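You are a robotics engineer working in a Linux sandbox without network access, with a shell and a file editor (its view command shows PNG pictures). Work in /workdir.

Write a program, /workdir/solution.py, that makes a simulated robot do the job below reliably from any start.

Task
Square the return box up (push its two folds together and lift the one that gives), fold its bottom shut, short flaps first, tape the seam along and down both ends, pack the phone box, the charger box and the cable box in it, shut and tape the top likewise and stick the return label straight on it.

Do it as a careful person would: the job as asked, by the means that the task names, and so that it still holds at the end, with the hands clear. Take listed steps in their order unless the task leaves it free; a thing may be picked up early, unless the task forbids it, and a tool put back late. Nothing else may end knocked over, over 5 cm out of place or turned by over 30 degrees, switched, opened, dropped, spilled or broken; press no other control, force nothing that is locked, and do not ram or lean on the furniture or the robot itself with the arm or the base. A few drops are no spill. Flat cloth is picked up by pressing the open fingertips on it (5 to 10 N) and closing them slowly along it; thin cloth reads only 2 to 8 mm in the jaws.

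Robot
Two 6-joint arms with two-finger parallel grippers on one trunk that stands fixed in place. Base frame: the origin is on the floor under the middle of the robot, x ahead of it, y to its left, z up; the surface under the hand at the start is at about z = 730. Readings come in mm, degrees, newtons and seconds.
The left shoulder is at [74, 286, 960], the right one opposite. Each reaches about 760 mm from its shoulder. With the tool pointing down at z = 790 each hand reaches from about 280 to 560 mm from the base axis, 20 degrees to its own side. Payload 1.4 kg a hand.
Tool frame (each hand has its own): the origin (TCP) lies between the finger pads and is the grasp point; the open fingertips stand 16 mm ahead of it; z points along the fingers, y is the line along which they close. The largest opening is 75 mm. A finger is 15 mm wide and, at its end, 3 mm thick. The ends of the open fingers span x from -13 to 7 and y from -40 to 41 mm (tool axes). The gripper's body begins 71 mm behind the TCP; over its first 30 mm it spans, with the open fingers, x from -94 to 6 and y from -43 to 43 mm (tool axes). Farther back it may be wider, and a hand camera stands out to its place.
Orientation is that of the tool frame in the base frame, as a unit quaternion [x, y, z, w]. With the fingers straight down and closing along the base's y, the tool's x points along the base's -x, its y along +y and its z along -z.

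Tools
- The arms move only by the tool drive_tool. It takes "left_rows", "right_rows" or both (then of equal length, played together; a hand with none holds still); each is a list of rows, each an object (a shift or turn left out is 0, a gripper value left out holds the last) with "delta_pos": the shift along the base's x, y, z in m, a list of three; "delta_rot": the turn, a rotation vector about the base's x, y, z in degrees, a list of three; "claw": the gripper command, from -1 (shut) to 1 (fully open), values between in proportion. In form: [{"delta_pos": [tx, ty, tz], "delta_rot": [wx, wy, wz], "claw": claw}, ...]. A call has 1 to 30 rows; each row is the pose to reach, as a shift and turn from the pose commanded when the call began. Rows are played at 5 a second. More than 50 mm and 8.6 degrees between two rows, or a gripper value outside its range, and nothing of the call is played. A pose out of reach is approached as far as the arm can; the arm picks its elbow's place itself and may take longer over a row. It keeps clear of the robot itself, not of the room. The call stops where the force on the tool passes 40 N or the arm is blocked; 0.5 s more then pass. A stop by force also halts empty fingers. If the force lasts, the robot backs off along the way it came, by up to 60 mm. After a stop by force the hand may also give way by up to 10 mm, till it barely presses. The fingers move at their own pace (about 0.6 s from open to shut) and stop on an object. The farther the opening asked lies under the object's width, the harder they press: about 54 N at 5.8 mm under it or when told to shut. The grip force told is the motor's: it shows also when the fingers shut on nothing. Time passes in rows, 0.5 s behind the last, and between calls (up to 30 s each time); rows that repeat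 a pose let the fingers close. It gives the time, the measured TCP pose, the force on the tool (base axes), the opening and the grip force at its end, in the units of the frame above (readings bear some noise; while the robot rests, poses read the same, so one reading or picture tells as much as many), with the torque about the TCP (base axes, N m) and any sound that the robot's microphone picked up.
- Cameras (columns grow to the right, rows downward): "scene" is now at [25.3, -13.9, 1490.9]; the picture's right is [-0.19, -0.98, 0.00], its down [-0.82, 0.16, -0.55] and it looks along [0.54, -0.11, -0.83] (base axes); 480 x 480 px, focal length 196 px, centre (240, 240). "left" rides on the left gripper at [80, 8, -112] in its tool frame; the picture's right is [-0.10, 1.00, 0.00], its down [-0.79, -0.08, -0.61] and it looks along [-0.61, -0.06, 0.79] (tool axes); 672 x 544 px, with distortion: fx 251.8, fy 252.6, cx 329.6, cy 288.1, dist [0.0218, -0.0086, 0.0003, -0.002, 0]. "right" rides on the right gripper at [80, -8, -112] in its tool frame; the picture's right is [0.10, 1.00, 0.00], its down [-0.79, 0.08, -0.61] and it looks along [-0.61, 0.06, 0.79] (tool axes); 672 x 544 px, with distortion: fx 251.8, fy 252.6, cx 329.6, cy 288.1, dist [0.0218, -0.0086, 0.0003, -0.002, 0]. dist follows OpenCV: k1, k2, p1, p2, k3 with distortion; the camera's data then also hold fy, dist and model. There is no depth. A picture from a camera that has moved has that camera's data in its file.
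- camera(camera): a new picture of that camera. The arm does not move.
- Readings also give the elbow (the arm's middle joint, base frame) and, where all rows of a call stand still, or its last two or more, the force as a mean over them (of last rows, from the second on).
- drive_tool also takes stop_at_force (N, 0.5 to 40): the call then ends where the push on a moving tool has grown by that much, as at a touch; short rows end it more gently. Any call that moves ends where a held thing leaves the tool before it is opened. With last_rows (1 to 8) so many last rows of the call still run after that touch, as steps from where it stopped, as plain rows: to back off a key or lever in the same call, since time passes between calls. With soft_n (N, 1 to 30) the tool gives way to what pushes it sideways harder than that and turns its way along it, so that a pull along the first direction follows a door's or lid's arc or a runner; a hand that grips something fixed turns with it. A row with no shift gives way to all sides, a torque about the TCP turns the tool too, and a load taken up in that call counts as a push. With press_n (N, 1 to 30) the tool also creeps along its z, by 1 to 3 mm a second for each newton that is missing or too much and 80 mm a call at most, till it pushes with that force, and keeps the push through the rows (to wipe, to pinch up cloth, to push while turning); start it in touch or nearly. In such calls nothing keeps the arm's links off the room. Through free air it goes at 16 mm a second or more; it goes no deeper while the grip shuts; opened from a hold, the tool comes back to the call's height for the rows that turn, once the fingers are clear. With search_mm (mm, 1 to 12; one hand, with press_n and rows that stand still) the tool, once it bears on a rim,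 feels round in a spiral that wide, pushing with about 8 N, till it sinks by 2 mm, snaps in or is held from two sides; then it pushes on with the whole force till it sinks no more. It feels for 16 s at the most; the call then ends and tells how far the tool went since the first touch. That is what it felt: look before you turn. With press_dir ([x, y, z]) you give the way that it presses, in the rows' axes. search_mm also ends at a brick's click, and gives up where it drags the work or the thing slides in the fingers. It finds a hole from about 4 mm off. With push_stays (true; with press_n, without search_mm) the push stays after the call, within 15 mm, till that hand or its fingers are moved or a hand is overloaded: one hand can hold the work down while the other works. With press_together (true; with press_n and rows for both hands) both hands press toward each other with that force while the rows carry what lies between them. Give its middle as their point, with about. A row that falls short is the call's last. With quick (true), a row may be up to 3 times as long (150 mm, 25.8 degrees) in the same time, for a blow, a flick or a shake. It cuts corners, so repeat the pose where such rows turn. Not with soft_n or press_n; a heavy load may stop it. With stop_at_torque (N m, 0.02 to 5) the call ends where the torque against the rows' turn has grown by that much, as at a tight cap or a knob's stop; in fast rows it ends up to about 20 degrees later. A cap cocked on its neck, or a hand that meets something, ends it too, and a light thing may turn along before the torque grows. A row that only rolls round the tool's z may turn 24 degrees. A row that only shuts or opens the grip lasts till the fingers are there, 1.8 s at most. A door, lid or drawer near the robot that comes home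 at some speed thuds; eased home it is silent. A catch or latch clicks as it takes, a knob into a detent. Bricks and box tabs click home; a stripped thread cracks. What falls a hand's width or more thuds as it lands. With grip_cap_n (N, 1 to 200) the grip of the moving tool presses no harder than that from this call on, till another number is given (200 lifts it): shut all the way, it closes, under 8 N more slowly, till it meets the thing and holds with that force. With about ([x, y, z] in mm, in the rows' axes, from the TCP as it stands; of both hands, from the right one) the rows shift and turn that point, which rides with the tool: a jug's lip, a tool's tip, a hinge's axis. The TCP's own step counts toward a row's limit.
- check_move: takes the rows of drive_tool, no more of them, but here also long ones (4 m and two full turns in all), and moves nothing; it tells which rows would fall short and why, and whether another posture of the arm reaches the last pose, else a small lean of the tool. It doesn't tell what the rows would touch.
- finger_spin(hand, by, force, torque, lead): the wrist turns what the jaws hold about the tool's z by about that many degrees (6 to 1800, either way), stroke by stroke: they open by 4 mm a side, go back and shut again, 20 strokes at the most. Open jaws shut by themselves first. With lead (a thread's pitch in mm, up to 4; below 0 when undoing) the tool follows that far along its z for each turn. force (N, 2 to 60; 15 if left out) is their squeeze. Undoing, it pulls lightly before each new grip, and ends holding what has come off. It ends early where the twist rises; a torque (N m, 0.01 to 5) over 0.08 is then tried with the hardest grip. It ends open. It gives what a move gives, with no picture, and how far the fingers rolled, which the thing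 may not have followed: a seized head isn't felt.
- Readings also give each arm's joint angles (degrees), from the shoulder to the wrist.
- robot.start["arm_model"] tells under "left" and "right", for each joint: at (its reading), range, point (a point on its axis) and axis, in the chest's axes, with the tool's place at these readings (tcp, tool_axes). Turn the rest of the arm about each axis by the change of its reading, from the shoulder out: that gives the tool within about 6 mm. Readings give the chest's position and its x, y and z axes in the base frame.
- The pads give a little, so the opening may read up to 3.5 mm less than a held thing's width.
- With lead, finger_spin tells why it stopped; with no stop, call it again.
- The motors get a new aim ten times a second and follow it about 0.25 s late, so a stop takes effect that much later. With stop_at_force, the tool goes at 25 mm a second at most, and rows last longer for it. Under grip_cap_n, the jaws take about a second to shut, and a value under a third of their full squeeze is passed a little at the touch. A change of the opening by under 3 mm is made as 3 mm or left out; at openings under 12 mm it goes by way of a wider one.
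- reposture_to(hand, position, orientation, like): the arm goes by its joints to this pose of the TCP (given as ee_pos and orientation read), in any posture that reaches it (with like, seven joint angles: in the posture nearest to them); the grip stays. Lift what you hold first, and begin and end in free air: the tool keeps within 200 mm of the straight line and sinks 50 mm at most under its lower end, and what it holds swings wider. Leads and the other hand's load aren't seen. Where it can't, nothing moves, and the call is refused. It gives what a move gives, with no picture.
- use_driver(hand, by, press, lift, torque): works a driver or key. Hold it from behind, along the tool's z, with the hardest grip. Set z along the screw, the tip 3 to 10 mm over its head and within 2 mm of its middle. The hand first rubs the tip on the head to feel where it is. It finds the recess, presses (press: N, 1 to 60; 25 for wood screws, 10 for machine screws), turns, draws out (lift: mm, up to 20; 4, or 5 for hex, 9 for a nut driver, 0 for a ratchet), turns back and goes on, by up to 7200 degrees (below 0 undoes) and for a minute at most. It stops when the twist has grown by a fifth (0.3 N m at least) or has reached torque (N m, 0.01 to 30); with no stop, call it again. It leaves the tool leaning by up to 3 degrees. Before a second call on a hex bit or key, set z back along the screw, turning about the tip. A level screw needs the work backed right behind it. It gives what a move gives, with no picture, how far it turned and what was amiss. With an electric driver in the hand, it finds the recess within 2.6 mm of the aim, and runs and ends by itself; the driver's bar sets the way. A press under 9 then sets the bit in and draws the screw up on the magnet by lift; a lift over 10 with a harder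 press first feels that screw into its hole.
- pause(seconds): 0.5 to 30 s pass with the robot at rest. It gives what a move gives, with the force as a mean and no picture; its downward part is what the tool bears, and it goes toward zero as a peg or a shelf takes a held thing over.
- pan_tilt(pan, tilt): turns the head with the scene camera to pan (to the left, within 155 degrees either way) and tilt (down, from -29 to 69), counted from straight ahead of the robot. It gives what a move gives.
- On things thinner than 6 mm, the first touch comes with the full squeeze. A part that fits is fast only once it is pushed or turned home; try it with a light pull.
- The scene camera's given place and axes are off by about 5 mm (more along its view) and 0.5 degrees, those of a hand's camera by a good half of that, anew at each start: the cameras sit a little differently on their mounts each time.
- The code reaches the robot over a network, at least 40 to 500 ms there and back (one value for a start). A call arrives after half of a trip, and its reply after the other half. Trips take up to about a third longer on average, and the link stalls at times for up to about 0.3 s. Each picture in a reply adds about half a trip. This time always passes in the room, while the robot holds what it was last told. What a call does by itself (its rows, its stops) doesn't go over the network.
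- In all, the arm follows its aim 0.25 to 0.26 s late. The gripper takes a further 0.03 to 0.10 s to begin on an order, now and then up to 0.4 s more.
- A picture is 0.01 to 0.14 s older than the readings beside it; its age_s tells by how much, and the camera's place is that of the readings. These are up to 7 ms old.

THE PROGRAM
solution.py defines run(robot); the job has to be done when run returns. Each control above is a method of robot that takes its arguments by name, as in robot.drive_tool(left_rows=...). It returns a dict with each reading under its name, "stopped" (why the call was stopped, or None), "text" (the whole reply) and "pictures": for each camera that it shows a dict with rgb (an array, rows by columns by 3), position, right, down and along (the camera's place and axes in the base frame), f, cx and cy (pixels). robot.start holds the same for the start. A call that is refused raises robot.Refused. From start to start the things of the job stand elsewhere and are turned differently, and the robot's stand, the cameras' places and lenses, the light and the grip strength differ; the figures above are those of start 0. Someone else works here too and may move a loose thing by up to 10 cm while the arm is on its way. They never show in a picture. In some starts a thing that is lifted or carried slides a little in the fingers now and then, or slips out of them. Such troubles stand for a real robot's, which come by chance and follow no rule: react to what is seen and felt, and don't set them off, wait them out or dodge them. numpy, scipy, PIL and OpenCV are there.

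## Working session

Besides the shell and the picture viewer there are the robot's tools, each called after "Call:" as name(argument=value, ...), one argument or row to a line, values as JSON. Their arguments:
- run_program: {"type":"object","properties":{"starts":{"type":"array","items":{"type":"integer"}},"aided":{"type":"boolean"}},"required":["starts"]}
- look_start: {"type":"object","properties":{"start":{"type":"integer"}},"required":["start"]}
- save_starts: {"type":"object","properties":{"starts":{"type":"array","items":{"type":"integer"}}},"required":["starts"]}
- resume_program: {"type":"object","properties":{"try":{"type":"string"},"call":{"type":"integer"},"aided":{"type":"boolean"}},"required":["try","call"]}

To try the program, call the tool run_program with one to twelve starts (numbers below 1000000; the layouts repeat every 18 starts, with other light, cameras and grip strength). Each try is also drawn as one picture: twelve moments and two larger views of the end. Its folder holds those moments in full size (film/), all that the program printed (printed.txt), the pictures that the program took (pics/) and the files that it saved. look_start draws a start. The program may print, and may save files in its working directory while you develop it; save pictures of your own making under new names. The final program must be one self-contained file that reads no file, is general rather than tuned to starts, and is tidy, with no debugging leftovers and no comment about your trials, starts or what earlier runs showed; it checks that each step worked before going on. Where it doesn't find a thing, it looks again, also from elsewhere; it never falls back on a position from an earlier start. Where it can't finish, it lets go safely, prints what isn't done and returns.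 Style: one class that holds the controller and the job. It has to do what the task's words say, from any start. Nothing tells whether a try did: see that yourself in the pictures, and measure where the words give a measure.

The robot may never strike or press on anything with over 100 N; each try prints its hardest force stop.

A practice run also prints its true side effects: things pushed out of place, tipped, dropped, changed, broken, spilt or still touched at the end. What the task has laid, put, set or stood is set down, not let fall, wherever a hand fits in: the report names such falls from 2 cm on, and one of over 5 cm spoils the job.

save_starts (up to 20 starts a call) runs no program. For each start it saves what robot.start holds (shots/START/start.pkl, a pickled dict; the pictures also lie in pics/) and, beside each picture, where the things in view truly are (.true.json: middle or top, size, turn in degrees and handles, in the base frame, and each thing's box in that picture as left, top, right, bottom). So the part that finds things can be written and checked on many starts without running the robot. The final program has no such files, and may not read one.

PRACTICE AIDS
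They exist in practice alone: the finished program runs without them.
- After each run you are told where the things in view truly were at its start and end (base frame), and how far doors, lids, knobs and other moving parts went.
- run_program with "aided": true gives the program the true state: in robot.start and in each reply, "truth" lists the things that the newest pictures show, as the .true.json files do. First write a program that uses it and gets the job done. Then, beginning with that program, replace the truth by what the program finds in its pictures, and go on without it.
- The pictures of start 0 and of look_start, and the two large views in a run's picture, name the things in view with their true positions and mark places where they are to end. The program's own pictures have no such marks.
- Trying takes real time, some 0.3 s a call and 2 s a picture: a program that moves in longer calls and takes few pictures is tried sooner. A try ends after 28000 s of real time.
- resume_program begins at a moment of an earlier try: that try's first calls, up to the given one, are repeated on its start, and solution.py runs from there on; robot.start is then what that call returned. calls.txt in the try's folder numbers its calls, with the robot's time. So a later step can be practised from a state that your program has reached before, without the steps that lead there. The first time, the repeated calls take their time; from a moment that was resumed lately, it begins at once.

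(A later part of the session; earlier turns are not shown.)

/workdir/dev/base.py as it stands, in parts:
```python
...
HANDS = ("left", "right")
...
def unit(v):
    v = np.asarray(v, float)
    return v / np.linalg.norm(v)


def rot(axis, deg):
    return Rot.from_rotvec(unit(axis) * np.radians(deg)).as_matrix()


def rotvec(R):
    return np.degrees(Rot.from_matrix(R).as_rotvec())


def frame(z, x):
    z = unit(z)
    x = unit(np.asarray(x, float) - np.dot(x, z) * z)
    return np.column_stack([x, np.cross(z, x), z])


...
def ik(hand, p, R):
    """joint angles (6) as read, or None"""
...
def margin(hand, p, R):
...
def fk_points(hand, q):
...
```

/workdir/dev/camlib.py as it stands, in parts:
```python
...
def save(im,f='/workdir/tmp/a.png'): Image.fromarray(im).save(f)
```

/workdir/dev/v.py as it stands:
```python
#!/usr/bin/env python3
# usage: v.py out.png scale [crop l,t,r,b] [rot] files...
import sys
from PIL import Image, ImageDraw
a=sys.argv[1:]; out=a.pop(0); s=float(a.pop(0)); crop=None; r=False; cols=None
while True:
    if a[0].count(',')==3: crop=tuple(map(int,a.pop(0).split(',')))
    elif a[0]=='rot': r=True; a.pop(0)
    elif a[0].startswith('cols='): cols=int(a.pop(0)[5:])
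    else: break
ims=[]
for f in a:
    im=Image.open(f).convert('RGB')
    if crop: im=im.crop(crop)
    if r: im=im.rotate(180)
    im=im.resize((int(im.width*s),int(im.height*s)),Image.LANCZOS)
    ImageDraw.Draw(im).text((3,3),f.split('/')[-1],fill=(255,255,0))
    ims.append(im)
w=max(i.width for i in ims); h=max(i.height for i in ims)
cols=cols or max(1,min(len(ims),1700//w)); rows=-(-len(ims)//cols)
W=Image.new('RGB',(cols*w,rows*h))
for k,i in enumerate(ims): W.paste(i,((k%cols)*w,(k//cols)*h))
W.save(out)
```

```bash
cd /workdir/dev; cat > ctl1.py <<'EOF'

OFFS = {7: {"left": [-0.86, 0.79, -2.13, 2.96, -1.07, -1.13], "right": [-0.38, -0.22, -0.5, 0.79, -0.41, -0.2]},
        6: {"left": [0.98, 1.17, -1.16, 1.09, 2.32, 0.89], "right": [-0.71, 1.89, -2.24, 3.15, 0.55, 0.77]}}


def fk(h, q):
    return fk_points(h, q)[4:]


class Ctl:
    def __init__(self, robot, start=7):
        self.robot = robot
        self.now = robot.start
        self.off = {h: np.array(OFFS[start][h]) for h in HANDS}
        self.cmd = {h: self.read(h) for h in HANDS}
        self.aim = {h: self.pose(h) for h in HANDS}
        self.T = {}
        self.note(robot.start)

    def note(self, r):
        for t in r.get("truth", []):
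            self.T[t["name"].replace("return box ", "")] = t

    def read(self, h):
        return np.array(self.now[h + "_ee_pos"], float), Rot.from_quat(self.now[h + "_orientation"]).as_matrix()

    def pose(self, h):
        return fk(h, ik(h, *self.read(h)) + self.off[h])

    def force(self, h):
        return np.array(self.now[h + "_contact_force"], float)

    def play(self, paths, **kw):
        n = max(len(v) for v in paths.values())
        paths = {h: v + [v[-1]] * (n - len(v)) for h, v in paths.items()}
        conv = {}
        for h, v in paths.items():
            conv[h] = []
            for p, R, c in v:
                q = ik(h, p, R)
                if q is None or margin(h, p, R) < -1:
                    raise RuntimeError("out of reach %s %s %s" % (h, p, q))
                conv[h].append(fk(h, q - self.off[h]) + (c,))
        for i in range(0, n, 30):
            args = {}
            for h, v in conv.items():
                p0, R0 = self.cmd[h]
                rows = []
                for p, R, c in v[i:i + 30]:
                    row = {"delta_pos": ((p - p0) / 1000).tolist(), "delta_rot": rotvec(R @ R0.T).tolist()}
                    if c is not None:
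                        row["claw"] = float(c)
                    rows.append(row)
                args[h + "_rows"] = rows
            self.now = self.robot.drive_tool(**args, **kw)
            for h, v in conv.items():
                self.cmd[h] = v[i:i + 30][-1][:2]
                self.aim[h] = paths[h][i:i + 30][-1][:2]
            extra = [l for l in self.now["text"].split("\n") if l.split(":")[0] not in self.now]
            if extra:
                print("TEXT", extra)
            for k in self.now:
                if "sound" in k or "heard" in k:
                    print(k, self.now[k])
            if self.now["stopped"]:
                print("STOPPED", self.now["stopped"])
                for h in paths:
                    self.cmd[h] = self.read(h)
                    self.aim[h] = self.pose(h)
                return False
        return True

    def line(self, start, p, R=None, claw=None, step=40.0, turn=7.0, n=1, about=np.zeros(3)):
        p0, R0 = start[:2]
        p = np.asarray(p, float)
        R = R0 if R is None else R
        w = rotvec(R @ R0.T)
        n = max(n, int(np.ceil(max(np.linalg.norm(p - p0) / step, np.linalg.norm(w) / turn))))
        a0, a1 = p0 + R0 @ about, p + R @ about
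        out = []
        for k in range(1, n + 1):
            Rk = Rot.from_rotvec(np.radians(w) * k / n).as_matrix() @ R0
            out.append((a0 + (a1 - a0) * k / n - Rk @ about, Rk, claw))
        return out

    def arc(self, h, start, p, R, claw=None):
        q0, q1 = ik(h, *start[:2]), ik(h, p, R)
        if q1 is None:
            raise RuntimeError("out of reach %s %s" % (h, p))
        n = 1
        while True:
            P = [fk(h, q0 + (q1 - q0) * k / n) for k in range(n + 1)]
            if all(np.linalg.norm(a[0] - b[0]) < 42 and np.linalg.norm(rotvec(a[1] @ b[1].T)) < 7.5 for a, b in zip(P, P[1:])):
                return [x + (claw,) for x in P[1:]]
            n += 1

    def go(self, h, p, R=None, claw=None, step=40.0, turn=7.0, n=1, about=np.zeros(3), **kw):
        return self.play({h: self.line(self.aim[h], p, R, claw, step, turn, n, about)}, **kw)

    def swing(self, h, p, R, claw=None):
        return self.play({h: self.arc(h, self.aim[h], np.asarray(p, float), R, claw)})

    def grip(self, h, claw, n=4, **kw):
        return self.play({h: [self.aim[h] + (claw,)] * n}, **kw)

    def show(self, tag, hands=HANDS):
        for h in hands:
            p, R = self.pose(h)
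            print(tag, "t=%.1f" % self.now["time"], h[0], "p", p.round(0), "err", (p - self.aim[h][0]).round(1), rotvec(R @ self.aim[h][1].T).round(1), "F", self.force(h),
                  "T", self.now[h + "_torque"], "w", self.now[h + "_gripper_width"], self.now[h + "_gripper_force"])

    def look_pose(self, h, cam, target, up=Z, off=20):
        R = frame(np.array(target, float) - cam, -np.asarray(up, float)) @ rot(Y, off)
        return np.array(cam, float) - R @ [80, 8 if h == "left" else -8, -112], R

    def snap(self, name):
        r = self.robot.camera(camera=name)
        self.note(r)
        return r

    def state(self, tag=""):
        self.T = {}
        self.snap("scene")
        g = lambda n: "%s" % int(self.T[n]["now"]) if n in self.T else "?"
        b = self.T.get("inside", {})
        print(tag, "inside", b.get("top"), b.get("yaw"), "box", self.T.get("return box", {}).get("centre"), "walls", g("left wall"), g("back wall"), g("right wall"),
              "bottom lrfb", [g(s + " bottom flap") for s in ("left", "right", "front", "back")], "top", [g(s + " top flap") for s in ("left", "right", "front", "back")])
EOF
cat > e3.py <<'EOF'

def run(robot):
    c = Ctl(robot, 7)
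    G = rot(Z, -5); g0 = np.array([504, -579, 759.])
    t = 35
    Rg = frame(-Z, -X) @ rot(Y, -t)
    print(Rg)
    R = G @ Rg
    p = g0 + G @ [-55, -17, -6]
    c.swing("right", p + [0, 0, 150], R, 0.6)
    c.go("right", p, step=25); c.show("down", ["right"])
    c.snap("right")
    c.grip("right", -1); c.show("grip", ["right"])
    c.snap("right")
    c.go("right", p + [0, 0, 150], step=15); c.show("up", ["right"])
    c.now = robot.pause(seconds=2); c.show("up", ["right"])
    print([x for x in c.snap("right")["truth"] if "gun" in x["name"]])
    G2 = rot(Z, 70)
    c.swing("right", [400, -250, 900], G2 @ Rg); c.show("mid", ["right"])
    print([x for x in c.snap("scene")["truth"] if "gun" in x["name"]])
    roller = np.array([400, -250, 900]) + G2 @ [195, -32, 6]
    for cam, up in ((roller + [-10, 30, 170], X), (roller + [-120, 90, 90], Z), (roller + [-20, 170, 70], Z)):
        try:
            pp, RR = c.look_pose("left", cam, roller, up, off=8)
            print(pp, ik("left", pp, RR))
            c.swing("left", pp + [0, 60, 60], RR)
            c.go("left", pp)
            c.snap("left")
            c.go("left", pp + [0, 60, 60])
        except RuntimeError as e:
            print(e)
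EOF
cat base.py ctl1.py e3.py > ../solution.py; cat > /workdir/dev/pr.sh <<'EOF'
#!/bin/bash
d=$(ls -d /workdir/runs/* | tail -1); echo $d; cat $d/printed.txt | cut -c1-260; ls $d/pics | grep png | tr '\n' ' '; tail -1 $d/calls.txt; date
EOF
chmod +x pr.sh
```

```text
(no output)
```

Call:
run_program(
  starts=[7],
  aided=true,
)

```text
start 7: the program ran to its end; ended at 30 s after 18 calls; force stops 0; side effects: wc gun is still touched; picture: runs/006_start7/film.png
truly, at the start (base frame, mm): return box middle [505.0, -211.0, 732.0], turned -106.0 degrees; phone box middle [645.0, 193.0, 745.0], turned 156.0 degrees; return box inside top [467.0, -199.0, 803.0], turned -106.0 degrees; charger box middle [359.0, 53.0, 747.0], turned -37.0 degrees; cable box middle [525.0, 16.0, 743.0], turned -146.0 degrees; return label middle [647.0, 22.0, 805.0], turned -92.0 degrees; return box front bottom flap middle [427.0, -188.0, 732.0], turned to 0.0 degrees (shut 90.0, open 0.0); return box left bottom flap middle [438.0, -165.0, 738.0], turned to 0.0 degrees (shut 90.0, open 0.0); return box back bottom flap middle [388.0, -322.0, 741.0], turned to 0.0 degrees (shut 90.0, open 0.0); return box left wall middle [512.0, -187.0, 738.0], turned to 2.0 degrees (shut 90.0, open 0.0); return box back wall middle [466.0, -345.0, 741.0], turned to 178.0 degrees (shut 90.0, open 0.0); return box left top flap middle [587.0, -209.0, 738.0], turned to 0.0 degrees (shut 90.0, open 0.0); return box front top flap middle [583.0, -234.0, 732.0], turned to 0.0 degrees (shut 90.0, open 0.0); return box back top flap middle [544.0, -368.0, 741.0], turned to 0.0 degrees (shut 90.0, open 0.0); label feeder middle [673.0, 21.0, 767.0], turned -92.0 degrees
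truly, at the end (base frame, mm): phone box middle [645.0, 193.0, 745.0], turned 156.0 degrees; return box inside top [467.0, -199.0, 803.0], turned -106.0 degrees; charger box middle [359.0, 53.0, 747.0], turned -37.0 degrees; cable box middle [525.0, 16.0, 743.0], turned -146.0 degrees; return label middle [647.0, 22.0, 805.0], turned -92.0 degrees; red tape gun middle [395.0, -202.0, 885.0], turned 69.0 degrees; return box back bottom flap middle [388.0, -322.0, 741.0], turned to 0.0 degrees (shut 90.0, open 0.0); return box front bottom flap middle [427.0, -188.0, 732.0], turned to 0.0 degrees (shut 90.0, open 0.0); return box left bottom flap middle [438.0, -165.0, 738.0], turned to 0.0 degrees (shut 90.0, open 0.0); return box back wall middle [466.0, -345.0, 741.0], turned to 178.0 degrees (shut 90.0, open 0.0); return box left wall middle [512.0, -187.0, 738.0], turned to 2.0 degrees (shut 90.0, open 0.0); return box back top flap middle [544.0, -368.0, 741.0], turned to 0.0 degrees (shut 90.0, open 0.0); return box front top flap middle [583.0, -234.0, 732.0], turned to 0.0 degrees (shut 90.0, open 0.0); return box left top flap middle [587.0, -209.0, 738.0], turned to 0.0 degrees (shut 90.0, open 0.0); label feeder middle [673.0, 21.0, 767.0], turned -92.0 degrees; box leaflet middle [776.0, -274.0, 863.0], turned -89.0 degrees
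truly, parts that move: return box front bottom flap turns from 90 (shut) to 0 (open) degrees: 0 at the start, 0 to 0 on the way, 0 at the end; return box left bottom flap turns from 90 (shut) to 0 (open) degrees: 0 at the start, 0 to 0 on the way, 0 at the end; return box back bottom flap turns from 90 (shut) to 0 (open) degrees: 0 at the start, 0 to 0 on the way, 0 at the end; return box left wall turns from 90 (shut) to 0 (open) degrees: 2 at the start, 2 to 2 on the way, 2 at the end; return box back wall turns from 90 (shut) to 0 (open) degrees: 178 at the start, 178 to 178 on the way, 178 at the end; return box left top flap turns from 90 (shut) to 0 (open) degrees: 0 at the start, 0 to 0 on the way, 0 at the end; return box front top flap turns from 90 (shut) to 0 (open) degrees: 0 at the start, 0 to 0 on the way, 0 at the end; return box back top flap turns from 90 (shut) to 0 (open) degrees: 0 at the start, 0 to 0 on the way, 0 at the end
[[-0.82  0.    0.57]
 [ 0.    1.    0.  ]
 [-0.57  0.   -0.82]]
down t=5.5 r p [ 450. -593.  758.] err [ 1.9 -1.4  4.6] [-0.2 -0.5  0.1] F [ 1.1 -0.6  0.3] T [0.06, 0.07, 0.02] w 60.0 0.1
grip t=7.8 r p [ 448. -592.  757.] err [ 0.7 -1.3  3.5] [-0.2 -0.2  0.1] F [-1.4  1.2  1.2] T [-0.13, -0.18, 0.01] w 21.9 56.8
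up t=11.0 r p [ 431. -582.  878.] err [-16.5   9.1 -25.3] [ 2.5  4.9 -0.6] F [ 0.4  0.  -5.6] T [-0.04, 0.23, 0.01] w 21.9 57.2
up t=13.7 r p [ 431. -582.  878.] err [-16.8   9.3 -25.3] [ 2.6  5.  -0.6] F [-0.4  0.7 -5. ] T [-0.01, 0.29, 0.03] w 21.9 56.5
[{'name': 'red tape gun', 'centre': [487.0, -569.0, 874.0], 'size': [307.0, 125.0, 58.0], 'yaw': -6.0, 'tilt': 6, 'foot_top_z': [827.0, 920.0], 'handles': [[393.0, -577.0, 882.0]]}]
mid t=17.1 r p [ 393. -259.  887.] err [ -7.2  -9.1 -13.5] [-3.   2.9 -0.8] F [ 4.1 -0.7 -2.9] T [-0.33, 0.09, 0.01] w 21.9 57.1
[{'name': 'red tape gun', 'centre': [395.0, -202.0, 885.0], 'size': [307.0, 125.0, 58.0], 'yaw': 69.0, 'tilt': 5, 'foot_top_z': [842.0, 928.0], 'handles': [[378.0, -295.0, 893.0]]}]
[557.35 -76.12 961.03] None
out of reach left [ 557.35  -16.12 1021.03]
[481.88 -76.54 987.77] [42.82 30.75 76.1  22.26 94.62  3.75]
[484.83 -44.75 988.7 ] [ 28.62  33.08  74.82  27.33  45.19 -35.4 ]
```

```bash
cd /workdir; P=runs/006_start7/pics; ls $P | grep png; dev/v.py tmp/b.png 1.2 rot $(ls $P/*.png | grep -v 000_ | grep -v scene | tail -4)
```

```text
000_left.png
000_right.png
000_scene.png
004_right.png
006_right.png
010_right.png
013_scene.png
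017_left.png
022_left.png
```

View /workdir/tmp/b.png

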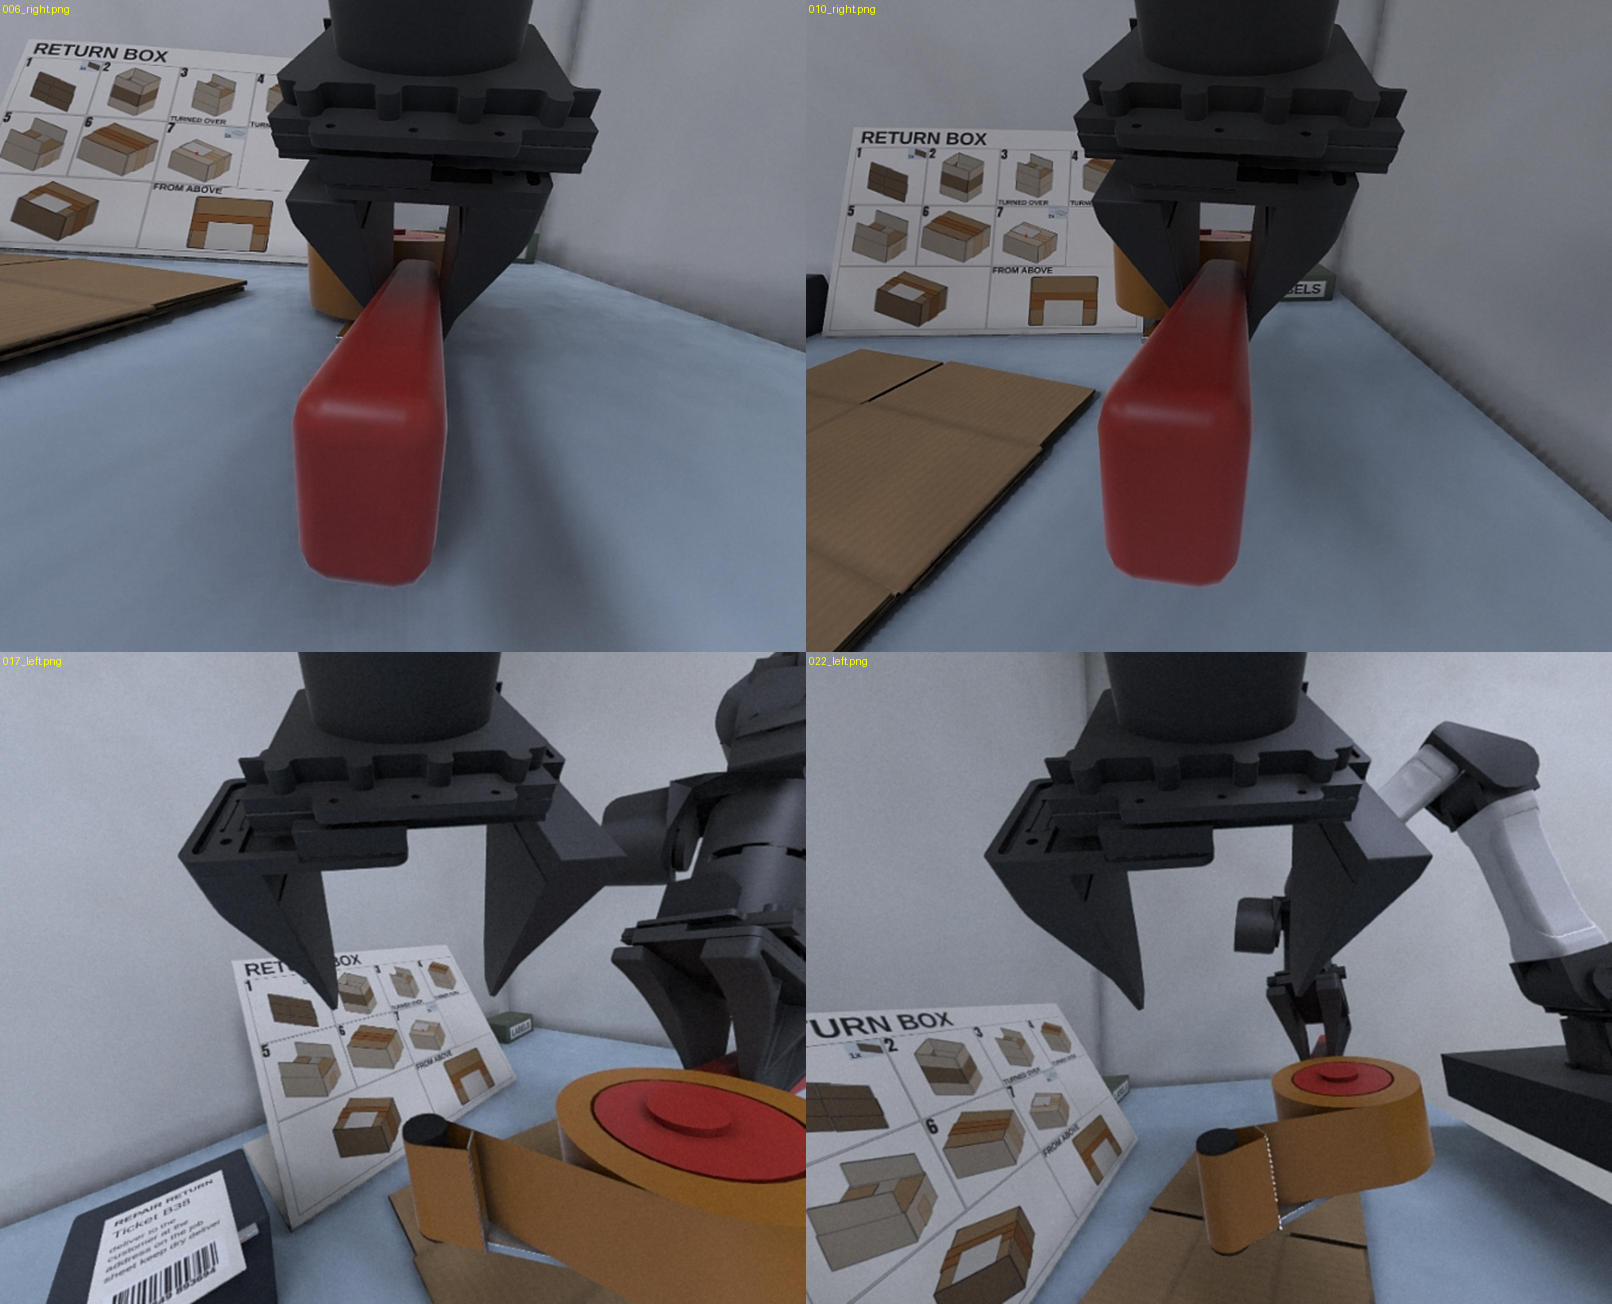

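```bash
cd /workdir/dev; python3 - <<'EOF'
s=open('ctl1.py').read()
s=s.replace('''        self.T = {}
        self.note(robot.start)
''','''        self.T = {}
        self.log = []
        self.bias = {h: np.zeros(6) for h in HANDS}
        self.note(robot.start)

    def settle(self, h, n=2, gain=1.0):
        for _ in range(n):
            self.bias[h] += gain * (ik(h, *self.aim[h]) - ik(h, *self.pose(h)))
            self.play({h: [self.aim[h] + (None,)] * 2})

    def dump(self):
        import pickle
        pickle.dump(self.log, open("log.pkl", "wb"))
''',1)
s=s.replace("fk(h, q - self.off[h]) + (c,)","fk(h, q - self.off[h] + self.bias[h]) + (c,)")
s=s.replace('''            extra = [l''','''            self.log.append(({h: ik(h, *self.cmd[h]) for h in HANDS}, {k: v for k, v in self.now.items() if k not in ("pictures", "truth")}))
            extra = [l''')
open('ctl1.py','w').write(s)
EOF
cat > e3.py <<'EOF'

def run(robot):
    c = Ctl(robot, 7)
    G = rot(Z, -5); g0 = np.array([504, -579, 759.])
    t = 35
    Rg = frame(-Z, -X) @ rot(Y, -t)
    R = G @ Rg
    p = g0 + G @ [-55, -17, -6]
    c.swing("right", p + [0, 0, 150], R, 0.6)
    c.go("right", p, step=25)
    c.grip("right", -1)
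    p1, R1 = c.pose("right")
    Rg = G.T @ R1
    roller = R1.T @ (g0 + G @ [140.5, -49.5, 0] - p1)
    c.go("right", p + [0, 0, 200], step=15)
    def gun(pos, lean):
        gx = rot(Y, -lean) @ -Z
        Gm = np.column_stack([gx, np.cross(-Y, gx), -Y])
        Rt = Gm @ Rg
        return np.array(pos, float) - Rt @ roller, Rt
    def tell(tag):
        p, R = c.pose("right")
        gx = (R @ Rg.T)[:, 0]
        print(tag, "roller", (p + R @ roller).round(1), "lean %.1f side %.1f" % (np.degrees(np.arctan2(gx[0], -gx[2])), np.degrees(np.arcsin(gx[1]))), "F", c.force("right"), c.now["right_torque"],
              "dq", (ik("right", *c.read("right")) - ik("right", *c.cmd["right"])).round(1))
    c.swing("right", *gun([540, -230, 850], 20)); tell("hang"); c.settle("right"); tell("hang")
    pp, RR = c.look_pose("left", [430, 60, 900], [470, -200, 745], Z, off=15)
    RR = frame([0.2, -0.6, -1], [-0.3, 1, -1])
    c.swing("left", [480, -140, 850], RR, -1)
    c.go("left", [480, -140, 735], step=20); c.show("hold", ["left"])
    c.go("right", *gun([540, -230, 775], 20), step=20); c.settle("right"); tell("near")
    c.snap("left")
    for z in (760, 752, 746, 740):
        c.go("right", *gun([540, -230, z], 20)); tell("z%d" % z)
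    c.snap("left")
    for x in range(525, 380, -15):
        c.go("right", *gun([x, -230, 740], 20), step=8); tell("x%d" % x)
    c.snap("left"); c.snap("scene")
    for lean in range(10, -51, -10):
        try:
            c.go("right", *gun([390, -230, 740], lean), about=roller, turn=4); tell("lean%d" % lean)
        except RuntimeError as e:
            print(e); break
        if lean in (-20, -40): c.snap("left")
    c.snap("left")
    c.go("right", c.aim["right"][0] + [0, 0, 60], step=15); tell("up")
    c.snap("left")
    c.dump()
EOF
cat base.py ctl1.py e3.py > ../solution.py
```

```text
(no output)
```

Call:
run_program(
  starts=[7],
)

```text
start 7: the program crashed; ended at 18 s after 7 calls; force stops 0; side effects: wc gun is still touched; picture: runs/007_start7/film.png
truly, at the start (base frame, mm): return box middle [505.0, -211.0, 732.0], turned -106.0 degrees; phone box middle [645.0, 193.0, 745.0], turned 156.0 degrees; return box inside top [467.0, -199.0, 803.0], turned -106.0 degrees; charger box middle [359.0, 53.0, 747.0], turned -37.0 degrees; cable box middle [525.0, 16.0, 743.0], turned -146.0 degrees; return label middle [647.0, 22.0, 805.0], turned -92.0 degrees; return box front bottom flap middle [427.0, -188.0, 732.0], turned to 0.0 degrees (shut 90.0, open 0.0); return box left bottom flap middle [438.0, -165.0, 738.0], turned to 0.0 degrees (shut 90.0, open 0.0); return box back bottom flap middle [388.0, -322.0, 741.0], turned to 0.0 degrees (shut 90.0, open 0.0); return box left wall middle [512.0, -187.0, 738.0], turned to 2.0 degrees (shut 90.0, open 0.0); return box back wall middle [466.0, -345.0, 741.0], turned to 178.0 degrees (shut 90.0, open 0.0); return box left top flap middle [587.0, -209.0, 738.0], turned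 to 0.0 degrees (shut 90.0, open 0.0); return box front top flap middle [583.0, -234.0, 732.0], turned to 0.0 degrees (shut 90.0, open 0.0); return box back top flap middle [544.0, -368.0, 741.0], turned to 0.0 degrees (shut 90.0, open 0.0); label feeder middle [673.0, 21.0, 767.0], turned -92.0 degrees
truly, at the end (base frame, mm): return box middle [505.0, -211.0, 732.0], turned -106.0 degrees; phone box middle [645.0, 193.0, 745.0], turned 156.0 degrees; return box inside top [467.0, -199.0, 803.0], turned -106.0 degrees; charger box middle [359.0, 53.0, 747.0], turned -37.0 degrees; cable box middle [525.0, 16.0, 743.0], turned -146.0 degrees; return label middle [647.0, 22.0, 805.0], turned -92.0 degrees; red tape gun middle [537.0, -234.0, 994.0], turned -1.0 degrees; return box left wall middle [512.0, -187.0, 738.0], turned to 2.0 degrees (shut 90.0, open 0.0); return box left top flap middle [587.0, -209.0, 738.0], turned to 0.0 degrees (shut 90.0, open 0.0); return box left bottom flap middle [438.0, -165.0, 738.0], turned to 0.0 degrees (shut 90.0, open 0.0); return box front top flap middle [583.0, -234.0, 732.0], turned to 0.0 degrees (shut 90.0, open 0.0); return box front bottom flap middle [427.0, -188.0, 732.0], turned to 0.0 degrees (shut 90.0, open 0.0); return box back wall middle [466.0, -345.0, 741.0], turned to 178.0 degrees (shut 90.0, open 0.0); return box back top flap middle [544.0, -368.0, 741.0], turned to 0.0 degrees (shut 90.0, open 0.0); return box back bottom flap middle [388.0, -322.0, 741.0], turned to 0.0 degrees (shut 90.0, open 0.0); box leaflet middle [776.0, -274.0, 863.0], turned -89.0 degrees
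truly, parts that move: return box front bottom flap turns from 90 (shut) to 0 (open) degrees: 0 at the start, 0 to 0 on the way, 0 at the end; return box left bottom flap turns from 90 (shut) to 0 (open) degrees: 0 at the start, 0 to 0 on the way, 0 at the end; return box back bottom flap turns from 90 (shut) to 0 (open) degrees: 0 at the start, 0 to 0 on the way, 0 at the end; return box left wall turns from 90 (shut) to 0 (open) degrees: 2 at the start, 2 to 2 on the way, 2 at the end; return box back wall turns from 90 (shut) to 0 (open) degrees: 178 at the start, 178 to 178 on the way, 178 at the end; return box left top flap turns from 90 (shut) to 0 (open) degrees: 0 at the start, 0 to 0 on the way, 0 at the end; return box front top flap turns from 90 (shut) to 0 (open) degrees: 0 at the start, 0 to 0 on the way, 0 at the end; return box back top flap turns from 90 (shut) to 0 (open) degrees: 0 at the start, 0 to 0 on the way, 0 at the end
hang roller [ 526.5 -245.8  825.9] lean 16.5 side -3.1 F [-6.7  2.3 -5.5] [-0.03, 0.11, -0.02] dq [-0.1  1.4  0.6  0.6  3.8  0.2]
hang roller [ 540.1 -229.4  852. ] lean 20.3 side 0.1 F [ 0.4  0.2 -4.8] [0.0, 0.2, -0.02] dq [-0.2  1.6  1.3  0.7  4.1  0.6]
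Traceback (most recent call last):
  File "solution.py", line 251, in run
    c.swing("left", [480, -140, 850], RR, -1)
    ~~~~~~~^^^^^^^^^^^^^^^^^^^^^^^^^^^^^^^^^^
  File "solution.py", line 196, in swing
    return self.play({h: self.arc(h, self.aim[h], np.asarray(p, float), R, claw)})
                         ~~~~~~~~^^^^^^^^^^^^^^^^^^^^^^^^^^^^^^^^^^^^^^^^^^^^^^^
  File "solution.py", line 184, in arc
    raise RuntimeError("out of reach %s %s" % (h, p))
RuntimeError: out of reach left [ 480. -140.  850.]
```

```bash
cd /workdir; dev/pr.sh | tail -42
```

```text
/workdir/runs/007_start7
hang roller [ 526.5 -245.8  825.9] lean 16.5 side -3.1 F [-6.7  2.3 -5.5] [-0.03, 0.11, -0.02] dq [-0.1  1.4  0.6  0.6  3.8  0.2]
hang roller [ 540.1 -229.4  852. ] lean 20.3 side 0.1 F [ 0.4  0.2 -4.8] [0.0, 0.2, -0.02] dq [-0.2  1.6  1.3  0.7  4.1  0.6]
Traceback (most recent call last):
  File "solution.py", line 251, in run
    c.swing("left", [480, -140, 850], RR, -1)
    ~~~~~~~^^^^^^^^^^^^^^^^^^^^^^^^^^^^^^^^^^
  File "solution.py", line 196, in swing
    return self.play({h: self.arc(h, self.aim[h], np.asarray(p, float), R, claw)})
                         ~~~~~~~~^^^^^^^^^^^^^^^^^^^^^^^^^^^^^^^^^^^^^^^^^^^^^^^
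  File "solution.py", line 184, in arc
    raise RuntimeError("out of reach %s %s" % (h, p))
RuntimeError: out of reach left [ 480. -140.  850.]
000_left.png 000_right.png 000_scene.png 7 17.4 s drive_tool
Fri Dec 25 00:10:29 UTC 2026
```

```bash
cd /workdir/dev; cat >> base.py <<'EOF'


def radial(hand, p, pitch, roll=0.0):
    e = np.array(p, float) - [60.0, 300.0 if hand == "left" else -300.0, p[2]]
    e = unit(e)
    return frame(np.sin(np.radians(pitch)) * e + np.cos(np.radians(pitch)) * Z, -e - Z * (pitch < 170)) @ rot(Z, roll)
EOF
sed -i 's/RR = frame(\[0.2, -0.6, -1\], \[-0.3, 1, -1\])/RR = radial("left", [450, -140, 735], 138)/; s/\[480, -140, /[450, -140, /g' e3.py; cat base.py ctl1.py e3.py > ../solution.py; python3 -c "
from base import *
for z in (735,850): print(ik('left',[450,-140,z],radial('left',[450,-140,735],138)))"
```

```text
[48.45 61.51 76.77 -0.27 90.    0.  ]
[48.45 48.96 72.17 16.87 90.    0.  ]
```

Call:
run_program(
  starts=[7],
  aided=true,
)

```text
start 7: the program crashed; ended at 50 s after 34 calls; force stops 0; side effects: wc carton left bottom is still touched; wc gun is still touched; picture: runs/008_start7/film.png
truly, at the start (base frame, mm): return box middle [505.0, -211.0, 732.0], turned -106.0 degrees; phone box middle [645.0, 193.0, 745.0], turned 156.0 degrees; return box inside top [467.0, -199.0, 803.0], turned -106.0 degrees; charger box middle [359.0, 53.0, 747.0], turned -37.0 degrees; cable box middle [525.0, 16.0, 743.0], turned -146.0 degrees; return label middle [647.0, 22.0, 805.0], turned -92.0 degrees; return box front bottom flap middle [427.0, -188.0, 732.0], turned to 0.0 degrees (shut 90.0, open 0.0); return box left bottom flap middle [438.0, -165.0, 738.0], turned to 0.0 degrees (shut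 90.0, open 0.0); return box back bottom flap middle [388.0, -322.0, 741.0], turned to 0.0 degrees (shut 90.0, open 0.0); return box left wall middle [512.0, -187.0, 738.0], turned to 2.0 degrees (shut 90.0, open 0.0); return box back wall middle [466.0, -345.0, 741.0], turned to 178.0 degrees (shut 90.0, open 0.0); return box left top flap middle [587.0, -209.0, 738.0], turned to 0.0 degrees (shut 90.0, open 0.0); return box front top flap middle [583.0, -234.0, 732.0], turned to 0.0 degrees (shut 90.0, open 0.0); return box back top flap middle [544.0, -368.0, 741.0], turned to 0.0 degrees (shut 90.0, open 0.0); label feeder middle [673.0, 21.0, 767.0], turned -92.0 degrees
truly, at the end (base frame, mm): return box middle [512.0, -221.0, 732.0], turned -108.0 degrees; phone box middle [645.0, 193.0, 745.0], turned 156.0 degrees; return box inside top [474.0, -209.0, 803.0], turned -108.0 degrees; charger box middle [359.0, 53.0, 747.0], turned -37.0 degrees; return label middle [647.0, 22.0, 805.0], turned -92.0 degrees; return box left bottom flap middle [446.0, -173.0, 738.0], turned to 0.4 degrees (shut 90.0, open 0.0); return box front bottom flap middle [435.0, -196.0, 732.0], turned to 0.0 degrees (shut 90.0, open 0.0); return box left wall middle [520.0, -197.0, 738.0], turned to 2.0 degrees (shut 90.0, open 0.0); red tape gun middle [476.0, -229.0, 888.0], turned 155.0 degrees; return box left top flap middle [593.0, -221.0, 738.0], turned to 0.2 degrees (shut 90.0, open 0.0); return box front top flap middle [589.0, -246.0, 732.0], turned to 0.0 degrees (shut 90.0, open 0.0); return box back bottom flap middle [391.0, -329.0, 740.0], turned to 0.5 degrees (shut 90.0, open 0.0); return box back wall middle [468.0, -354.0, 741.0], turned to 178.0 degrees (shut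 90.0, open 0.0); return box right bottom flap middle [387.0, -354.0, 734.0], turned to -0.1 degrees (shut 90.0, open 0.0); return box back top flap middle [546.0, -379.0, 741.0], turned to 0.0 degrees (shut 90.0, open 0.0); label feeder middle [673.0, 21.0, 767.0], turned -92.0 degrees
truly, parts that move: return box front bottom flap turns from 90 (shut) to 0 (open) degrees: 0 at the start, 0 to 0 on the way, 0 at the end; return box left bottom flap turns from 90 (shut) to 0 (open) degrees: 0 at the start, 0 to 0.4 on the way, 0.4 at the end; return box back bottom flap turns from 90 (shut) to 0 (open) degrees: 0 at the start, 0 to 0.5 on the way, 0.5 at the end; return box left wall turns from 90 (shut) to 0 (open) degrees: 2 at the start, 2 to 2 on the way, 2 at the end; return box back wall turns from 90 (shut) to 0 (open) degrees: 178 at the start, 178 to 178 on the way, 178 at the end; return box left top flap turns from 90 (shut) to 0 (open) degrees: 0 at the start, 0 to 0.2 on the way, 0.2 at the end; return box front top flap turns from 90 (shut) to 0 (open) degrees: 0 at the start, 0 to 0 on the way, 0 at the end; return box back top flap turns from 90 (shut) to 0 (open) degrees: 0 at the start, 0 to 0 on the way, 0 at the end
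0.1  0.4 -1.5  0.9  0.4]
x510 roller [ 533.7 -218.9  761.1] lean 24.4 side 2.5 F [ 3.9 -1.4  0.3] [-0.07, -0.02, 0.0] dq [ 0.1  0.2 -0.1 -1.   0.7  0.1]
x495 roller [ 518.7 -218.4  760.9] lean 24.4 side 2.5 F [ 3.8 -2.8  0.8] [-0.13, -0.06, 0.01] dq [ 0.2  0.1  0.1 -1.1  0.7  0.2]
x480 roller [ 505.4 -219.1  760.9] lean 24.5 side 2.5 F [ 3.2 -1.2 -0.2] [-0.1, -0.02, -0.03] dq [ 0.2  0.5 -0.6 -0.5  0.7 -0.2]
x465 roller [ 490.7 -219.3  760.8] lean 24.5 side 2.5 F [ 2.3 -0.9 -0.8] [-0.05, -0.09, 0.04] dq [ 0.2  0.5 -0.7 -0.4  0.6 -0.3]
x450 roller [ 476.1 -219.2  760.9] lean 24.5 side 2.5 F [ 2.7 -1.   0.3] [-0.11, -0.04, 0.0] dq [ 0.2  0.5 -0.7 -0.3  0.6 -0.3]
x435 roller [ 462.8 -219.8  761.1] lean 24.8 side 2.4 F [ 2.3 -1.1  0.9] [-0.1, -0.07, -0.01] dq [ 0.2  0.5 -0.8 -0.4  0.6 -0.4]
x420 roller [ 449.6 -221.   760.9] lean 25.0 side 2.4 F [ 3.2 -1.2  0.1] [-0.13, -0.1, 0.02] dq [ 0.1  0.6 -0.9 -0.6  0.5 -0.4]
x405 roller [ 436.3 -220.6  760.8] lean 25.4 side 2.4 F [ 2.1 -0.7  0.4] [-0.17, -0.13, -0.04] dq [ 0.2  0.6 -0.7 -1.   0.3 -0.5]
x390 roller [ 420.1 -219.   760.5] lean 25.2 side 2.7 F [ 1.9 -0.2 -1.4] [0.03, -0.1, 0.04] dq [ 0.3  0.7 -0.7 -0.6 -0.  -0.7]
lean10 roller [ 417.2 -215.7  760.8] lean 14.8 side 3.3 F [-3.9  2.1 -0.3] [-0.02, -0.06, 0.0] dq [ 0.  -0.4  0.4 -0.9 -0.6  0.3]
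lean0 roller [ 416.3 -215.2  761.1] lean 4.3 side 3.5 F [-3.4  1.3  0.2] [-0.08, 0.1, 0.02] dq [-0.1 -0.7  0.1 -0.2 -0.6  0.4]
lean-10 roller [ 410.2 -212.9  761.3] lean -7.5 side 3.9 F [-5.4  1.5  1.4] [-0.16, 0.23, 0.0] dq [-0.1 -0.6 -0.   0.8 -0.5  1.4]
out of reach right [ 475.3  -227.73  917.31] [-11.58  55.64  64.33  90.79  40.11  72.22]
Traceback (most recent call last):
  File "solution.py", line 274, in run
    c.go("right", c.aim["right"][0] + [0, 0, 60], step=15); tell("up")
    ~~~~^^^^^^^^^^^^^^^^^^^^^^^^^^^^^^^^^^^^^^^^^^^^^^^^^^
  File "solution.py", line 199, in go
    return self.play({h: self.line(self.aim[h], p, R, claw, step, turn, n, about)}, **kw)
           ~~~~~~~~~^^^^^^^^^^^^^^^^^^^^^^^^^^^^^^^^^^^^^^^^^^^^^^^^^^^^^^^^^^^^^^^^^^^^^
  File "solution.py", line 142, in play
    raise RuntimeError("out of reach %s %s %s" % (h, p, q))
RuntimeError: out of reach right [ 454.14 -227.73  971.02] [-12.36  43.3   73.09  89.46  39.26  70.12]
```

```bash
cd /workdir; head -11 runs/008_start7/printed.txt; P=runs/008_start7/pics; dev/v.py tmp/b.png 1.2 0,0,672,420 rot $(ls $P/*.png | grep -v 000_ | grep -v scene | tail -4)
```

```text
hang roller [ 525.2 -246.1  826.6] lean 16.4 side -3.4 F [ 3.7 -2.1 -3.1] [-0.04, 0.18, -0.02] dq [-0.   1.2  0.6  0.8  4.1  0.3]
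hang roller [ 538.9 -230.3  849.7] lean 19.8 side 0.1 F [ 0.   0.6 -5.1] [0.01, 0.18, -0.03] dq [-0.1  1.9  0.8  1.1  4.2  0.5]
hold t=24.4 l p [ 458. -151.  760.] err [  8.  -10.6  24.7] [-2.9 -2.6  0. ] F [-3.8  4.6  5.6] T [0.03, 0.05, -0.03] w 0.0 39.2
near roller [ 540.1 -230.1  773.9] lean 20.1 side -0.1 F [-1.   0.5 -3.8] [0.0, 0.19, 0.03] dq [-0.1  0.3  2.2 -0.5  4.1  1. ]
z760 roller [ 543.1 -231.5  761. ] lean 20.3 side -0.1 F [ 0.1  0.3 -2.2] [0.0, 0.27, -0.04] dq [-0.2  0.6  1.3 -0.1  4.   1. ]
z752 roller [ 548.3 -228.9  761. ] lean 21.4 side 0.3 F [ 0.2 -0.6 -1.3] [-0.13, 0.15, 0.0] dq [-0.1  0.1  0.8 -0.   3.4  0.9]
z746 roller [ 551.6 -226.8  760.8] lean 22.3 side 0.9 F [-3.2  0.7 -1.1] [-0.18, 0.1, -0.03] dq [-0.2 -0.4  1.  -0.4  2.6  0.9]
z740 roller [ 555.1 -223.   760.7] lean 22.9 side 1.5 F [ 0.9 -0.7  1. ] [-0.19, 0.11, -0.05] dq [-0.  -0.6  0.5 -0.1  1.9  0.9]
x525 roller [ 547.7 -219.3  760.9] lean 24.4 side 2.3 F [ 4.3 -2.1  0.4] [-0.14, -0.02, -0.02] dq [ 0.1 -0.1  0.4 -1.5  0.9  0.4]
x510 roller [ 533.7 -218.9  761.1] lean 24.4 side 2.5 F [ 3.9 -1.4  0.3] [-0.07, -0.02, 0.0] dq [ 0.1  0.2 -0.1 -1.   0.7  0.1]
x495 roller [ 518.7 -218.4  760.9] lean 24.4 side 2.5 F [ 3.8 -2.8  0.8] [-0.13, -0.06, 0.01] dq [ 0.2  0.1  0.1 -1.1  0.7  0.2]
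```

View /workdir/tmp/b.png

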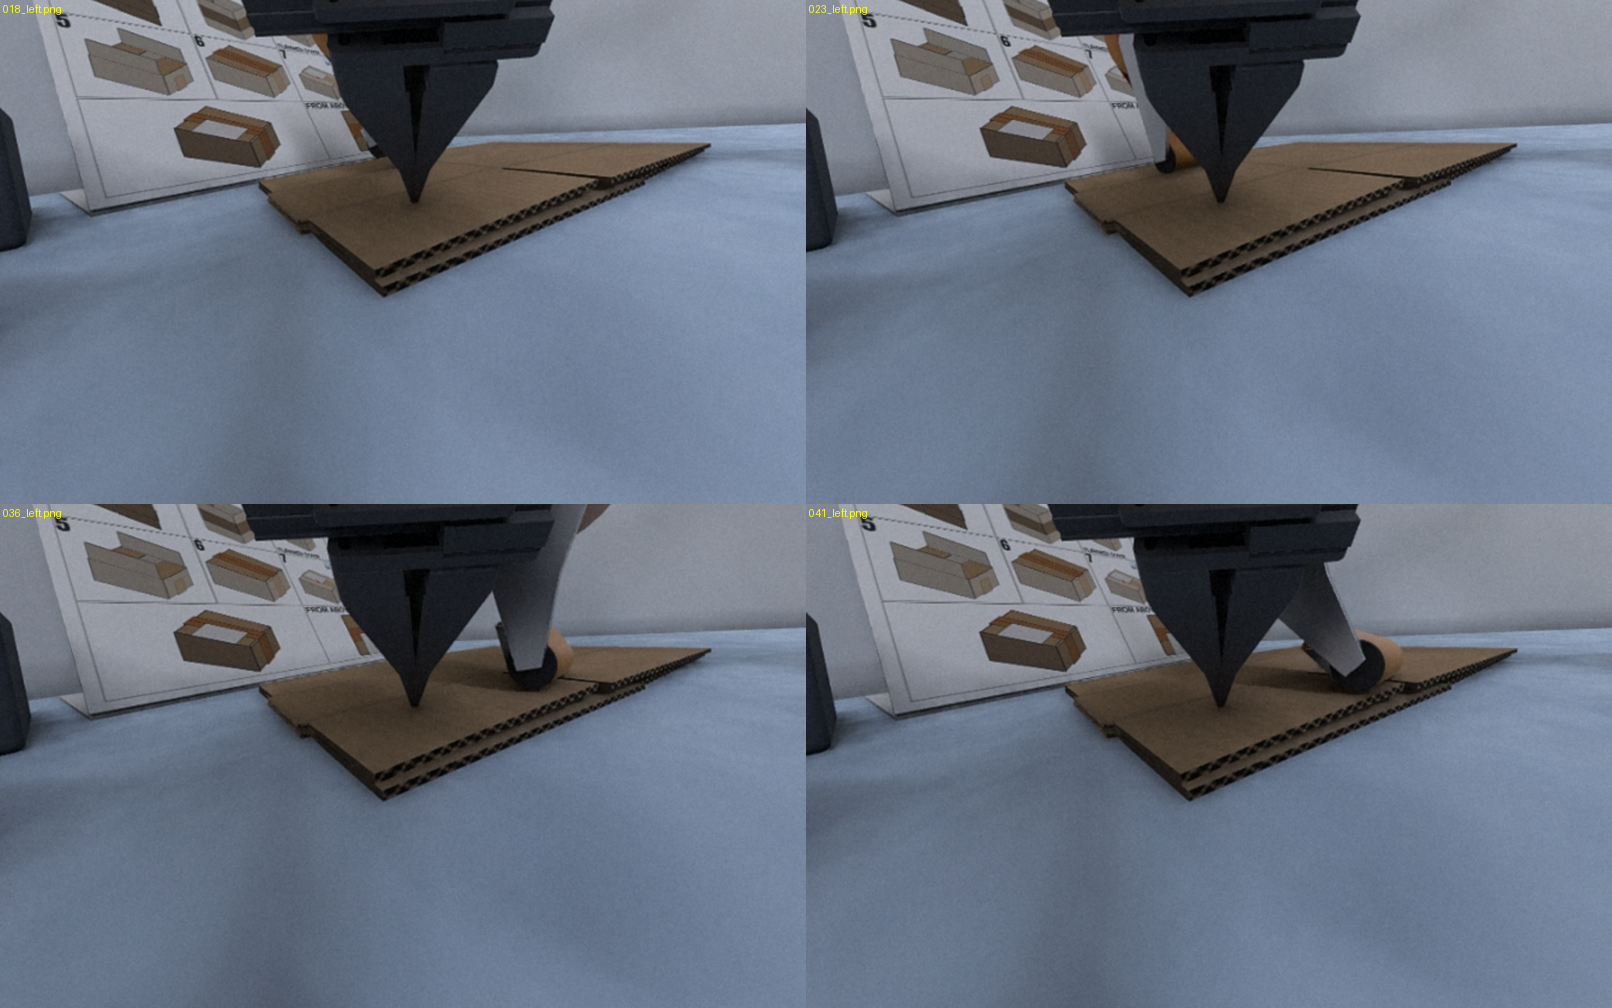

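```bash
cd /workdir; P=runs/008_start7/pics; dev/v.py tmp/b.png 4.5 130,235,310,345 rot $P/036_left.png $P/041_left.png; dev/v.py tmp/a.png 4.5 220,30,400,200 rot runs/006_start7/pics/017_left.png runs/006_start7/pics/022_left.png; python3 -c "
from PIL import Image
a=Image.open('tmp/a.png');b=Image.open('tmp/b.png');W=Image.new('RGB',(a.width,a.height+b.height));W.paste(a,(0,0));W.paste(b,(0,a.height));W.save('tmp/a.png')"
```

```text
(no output)
```

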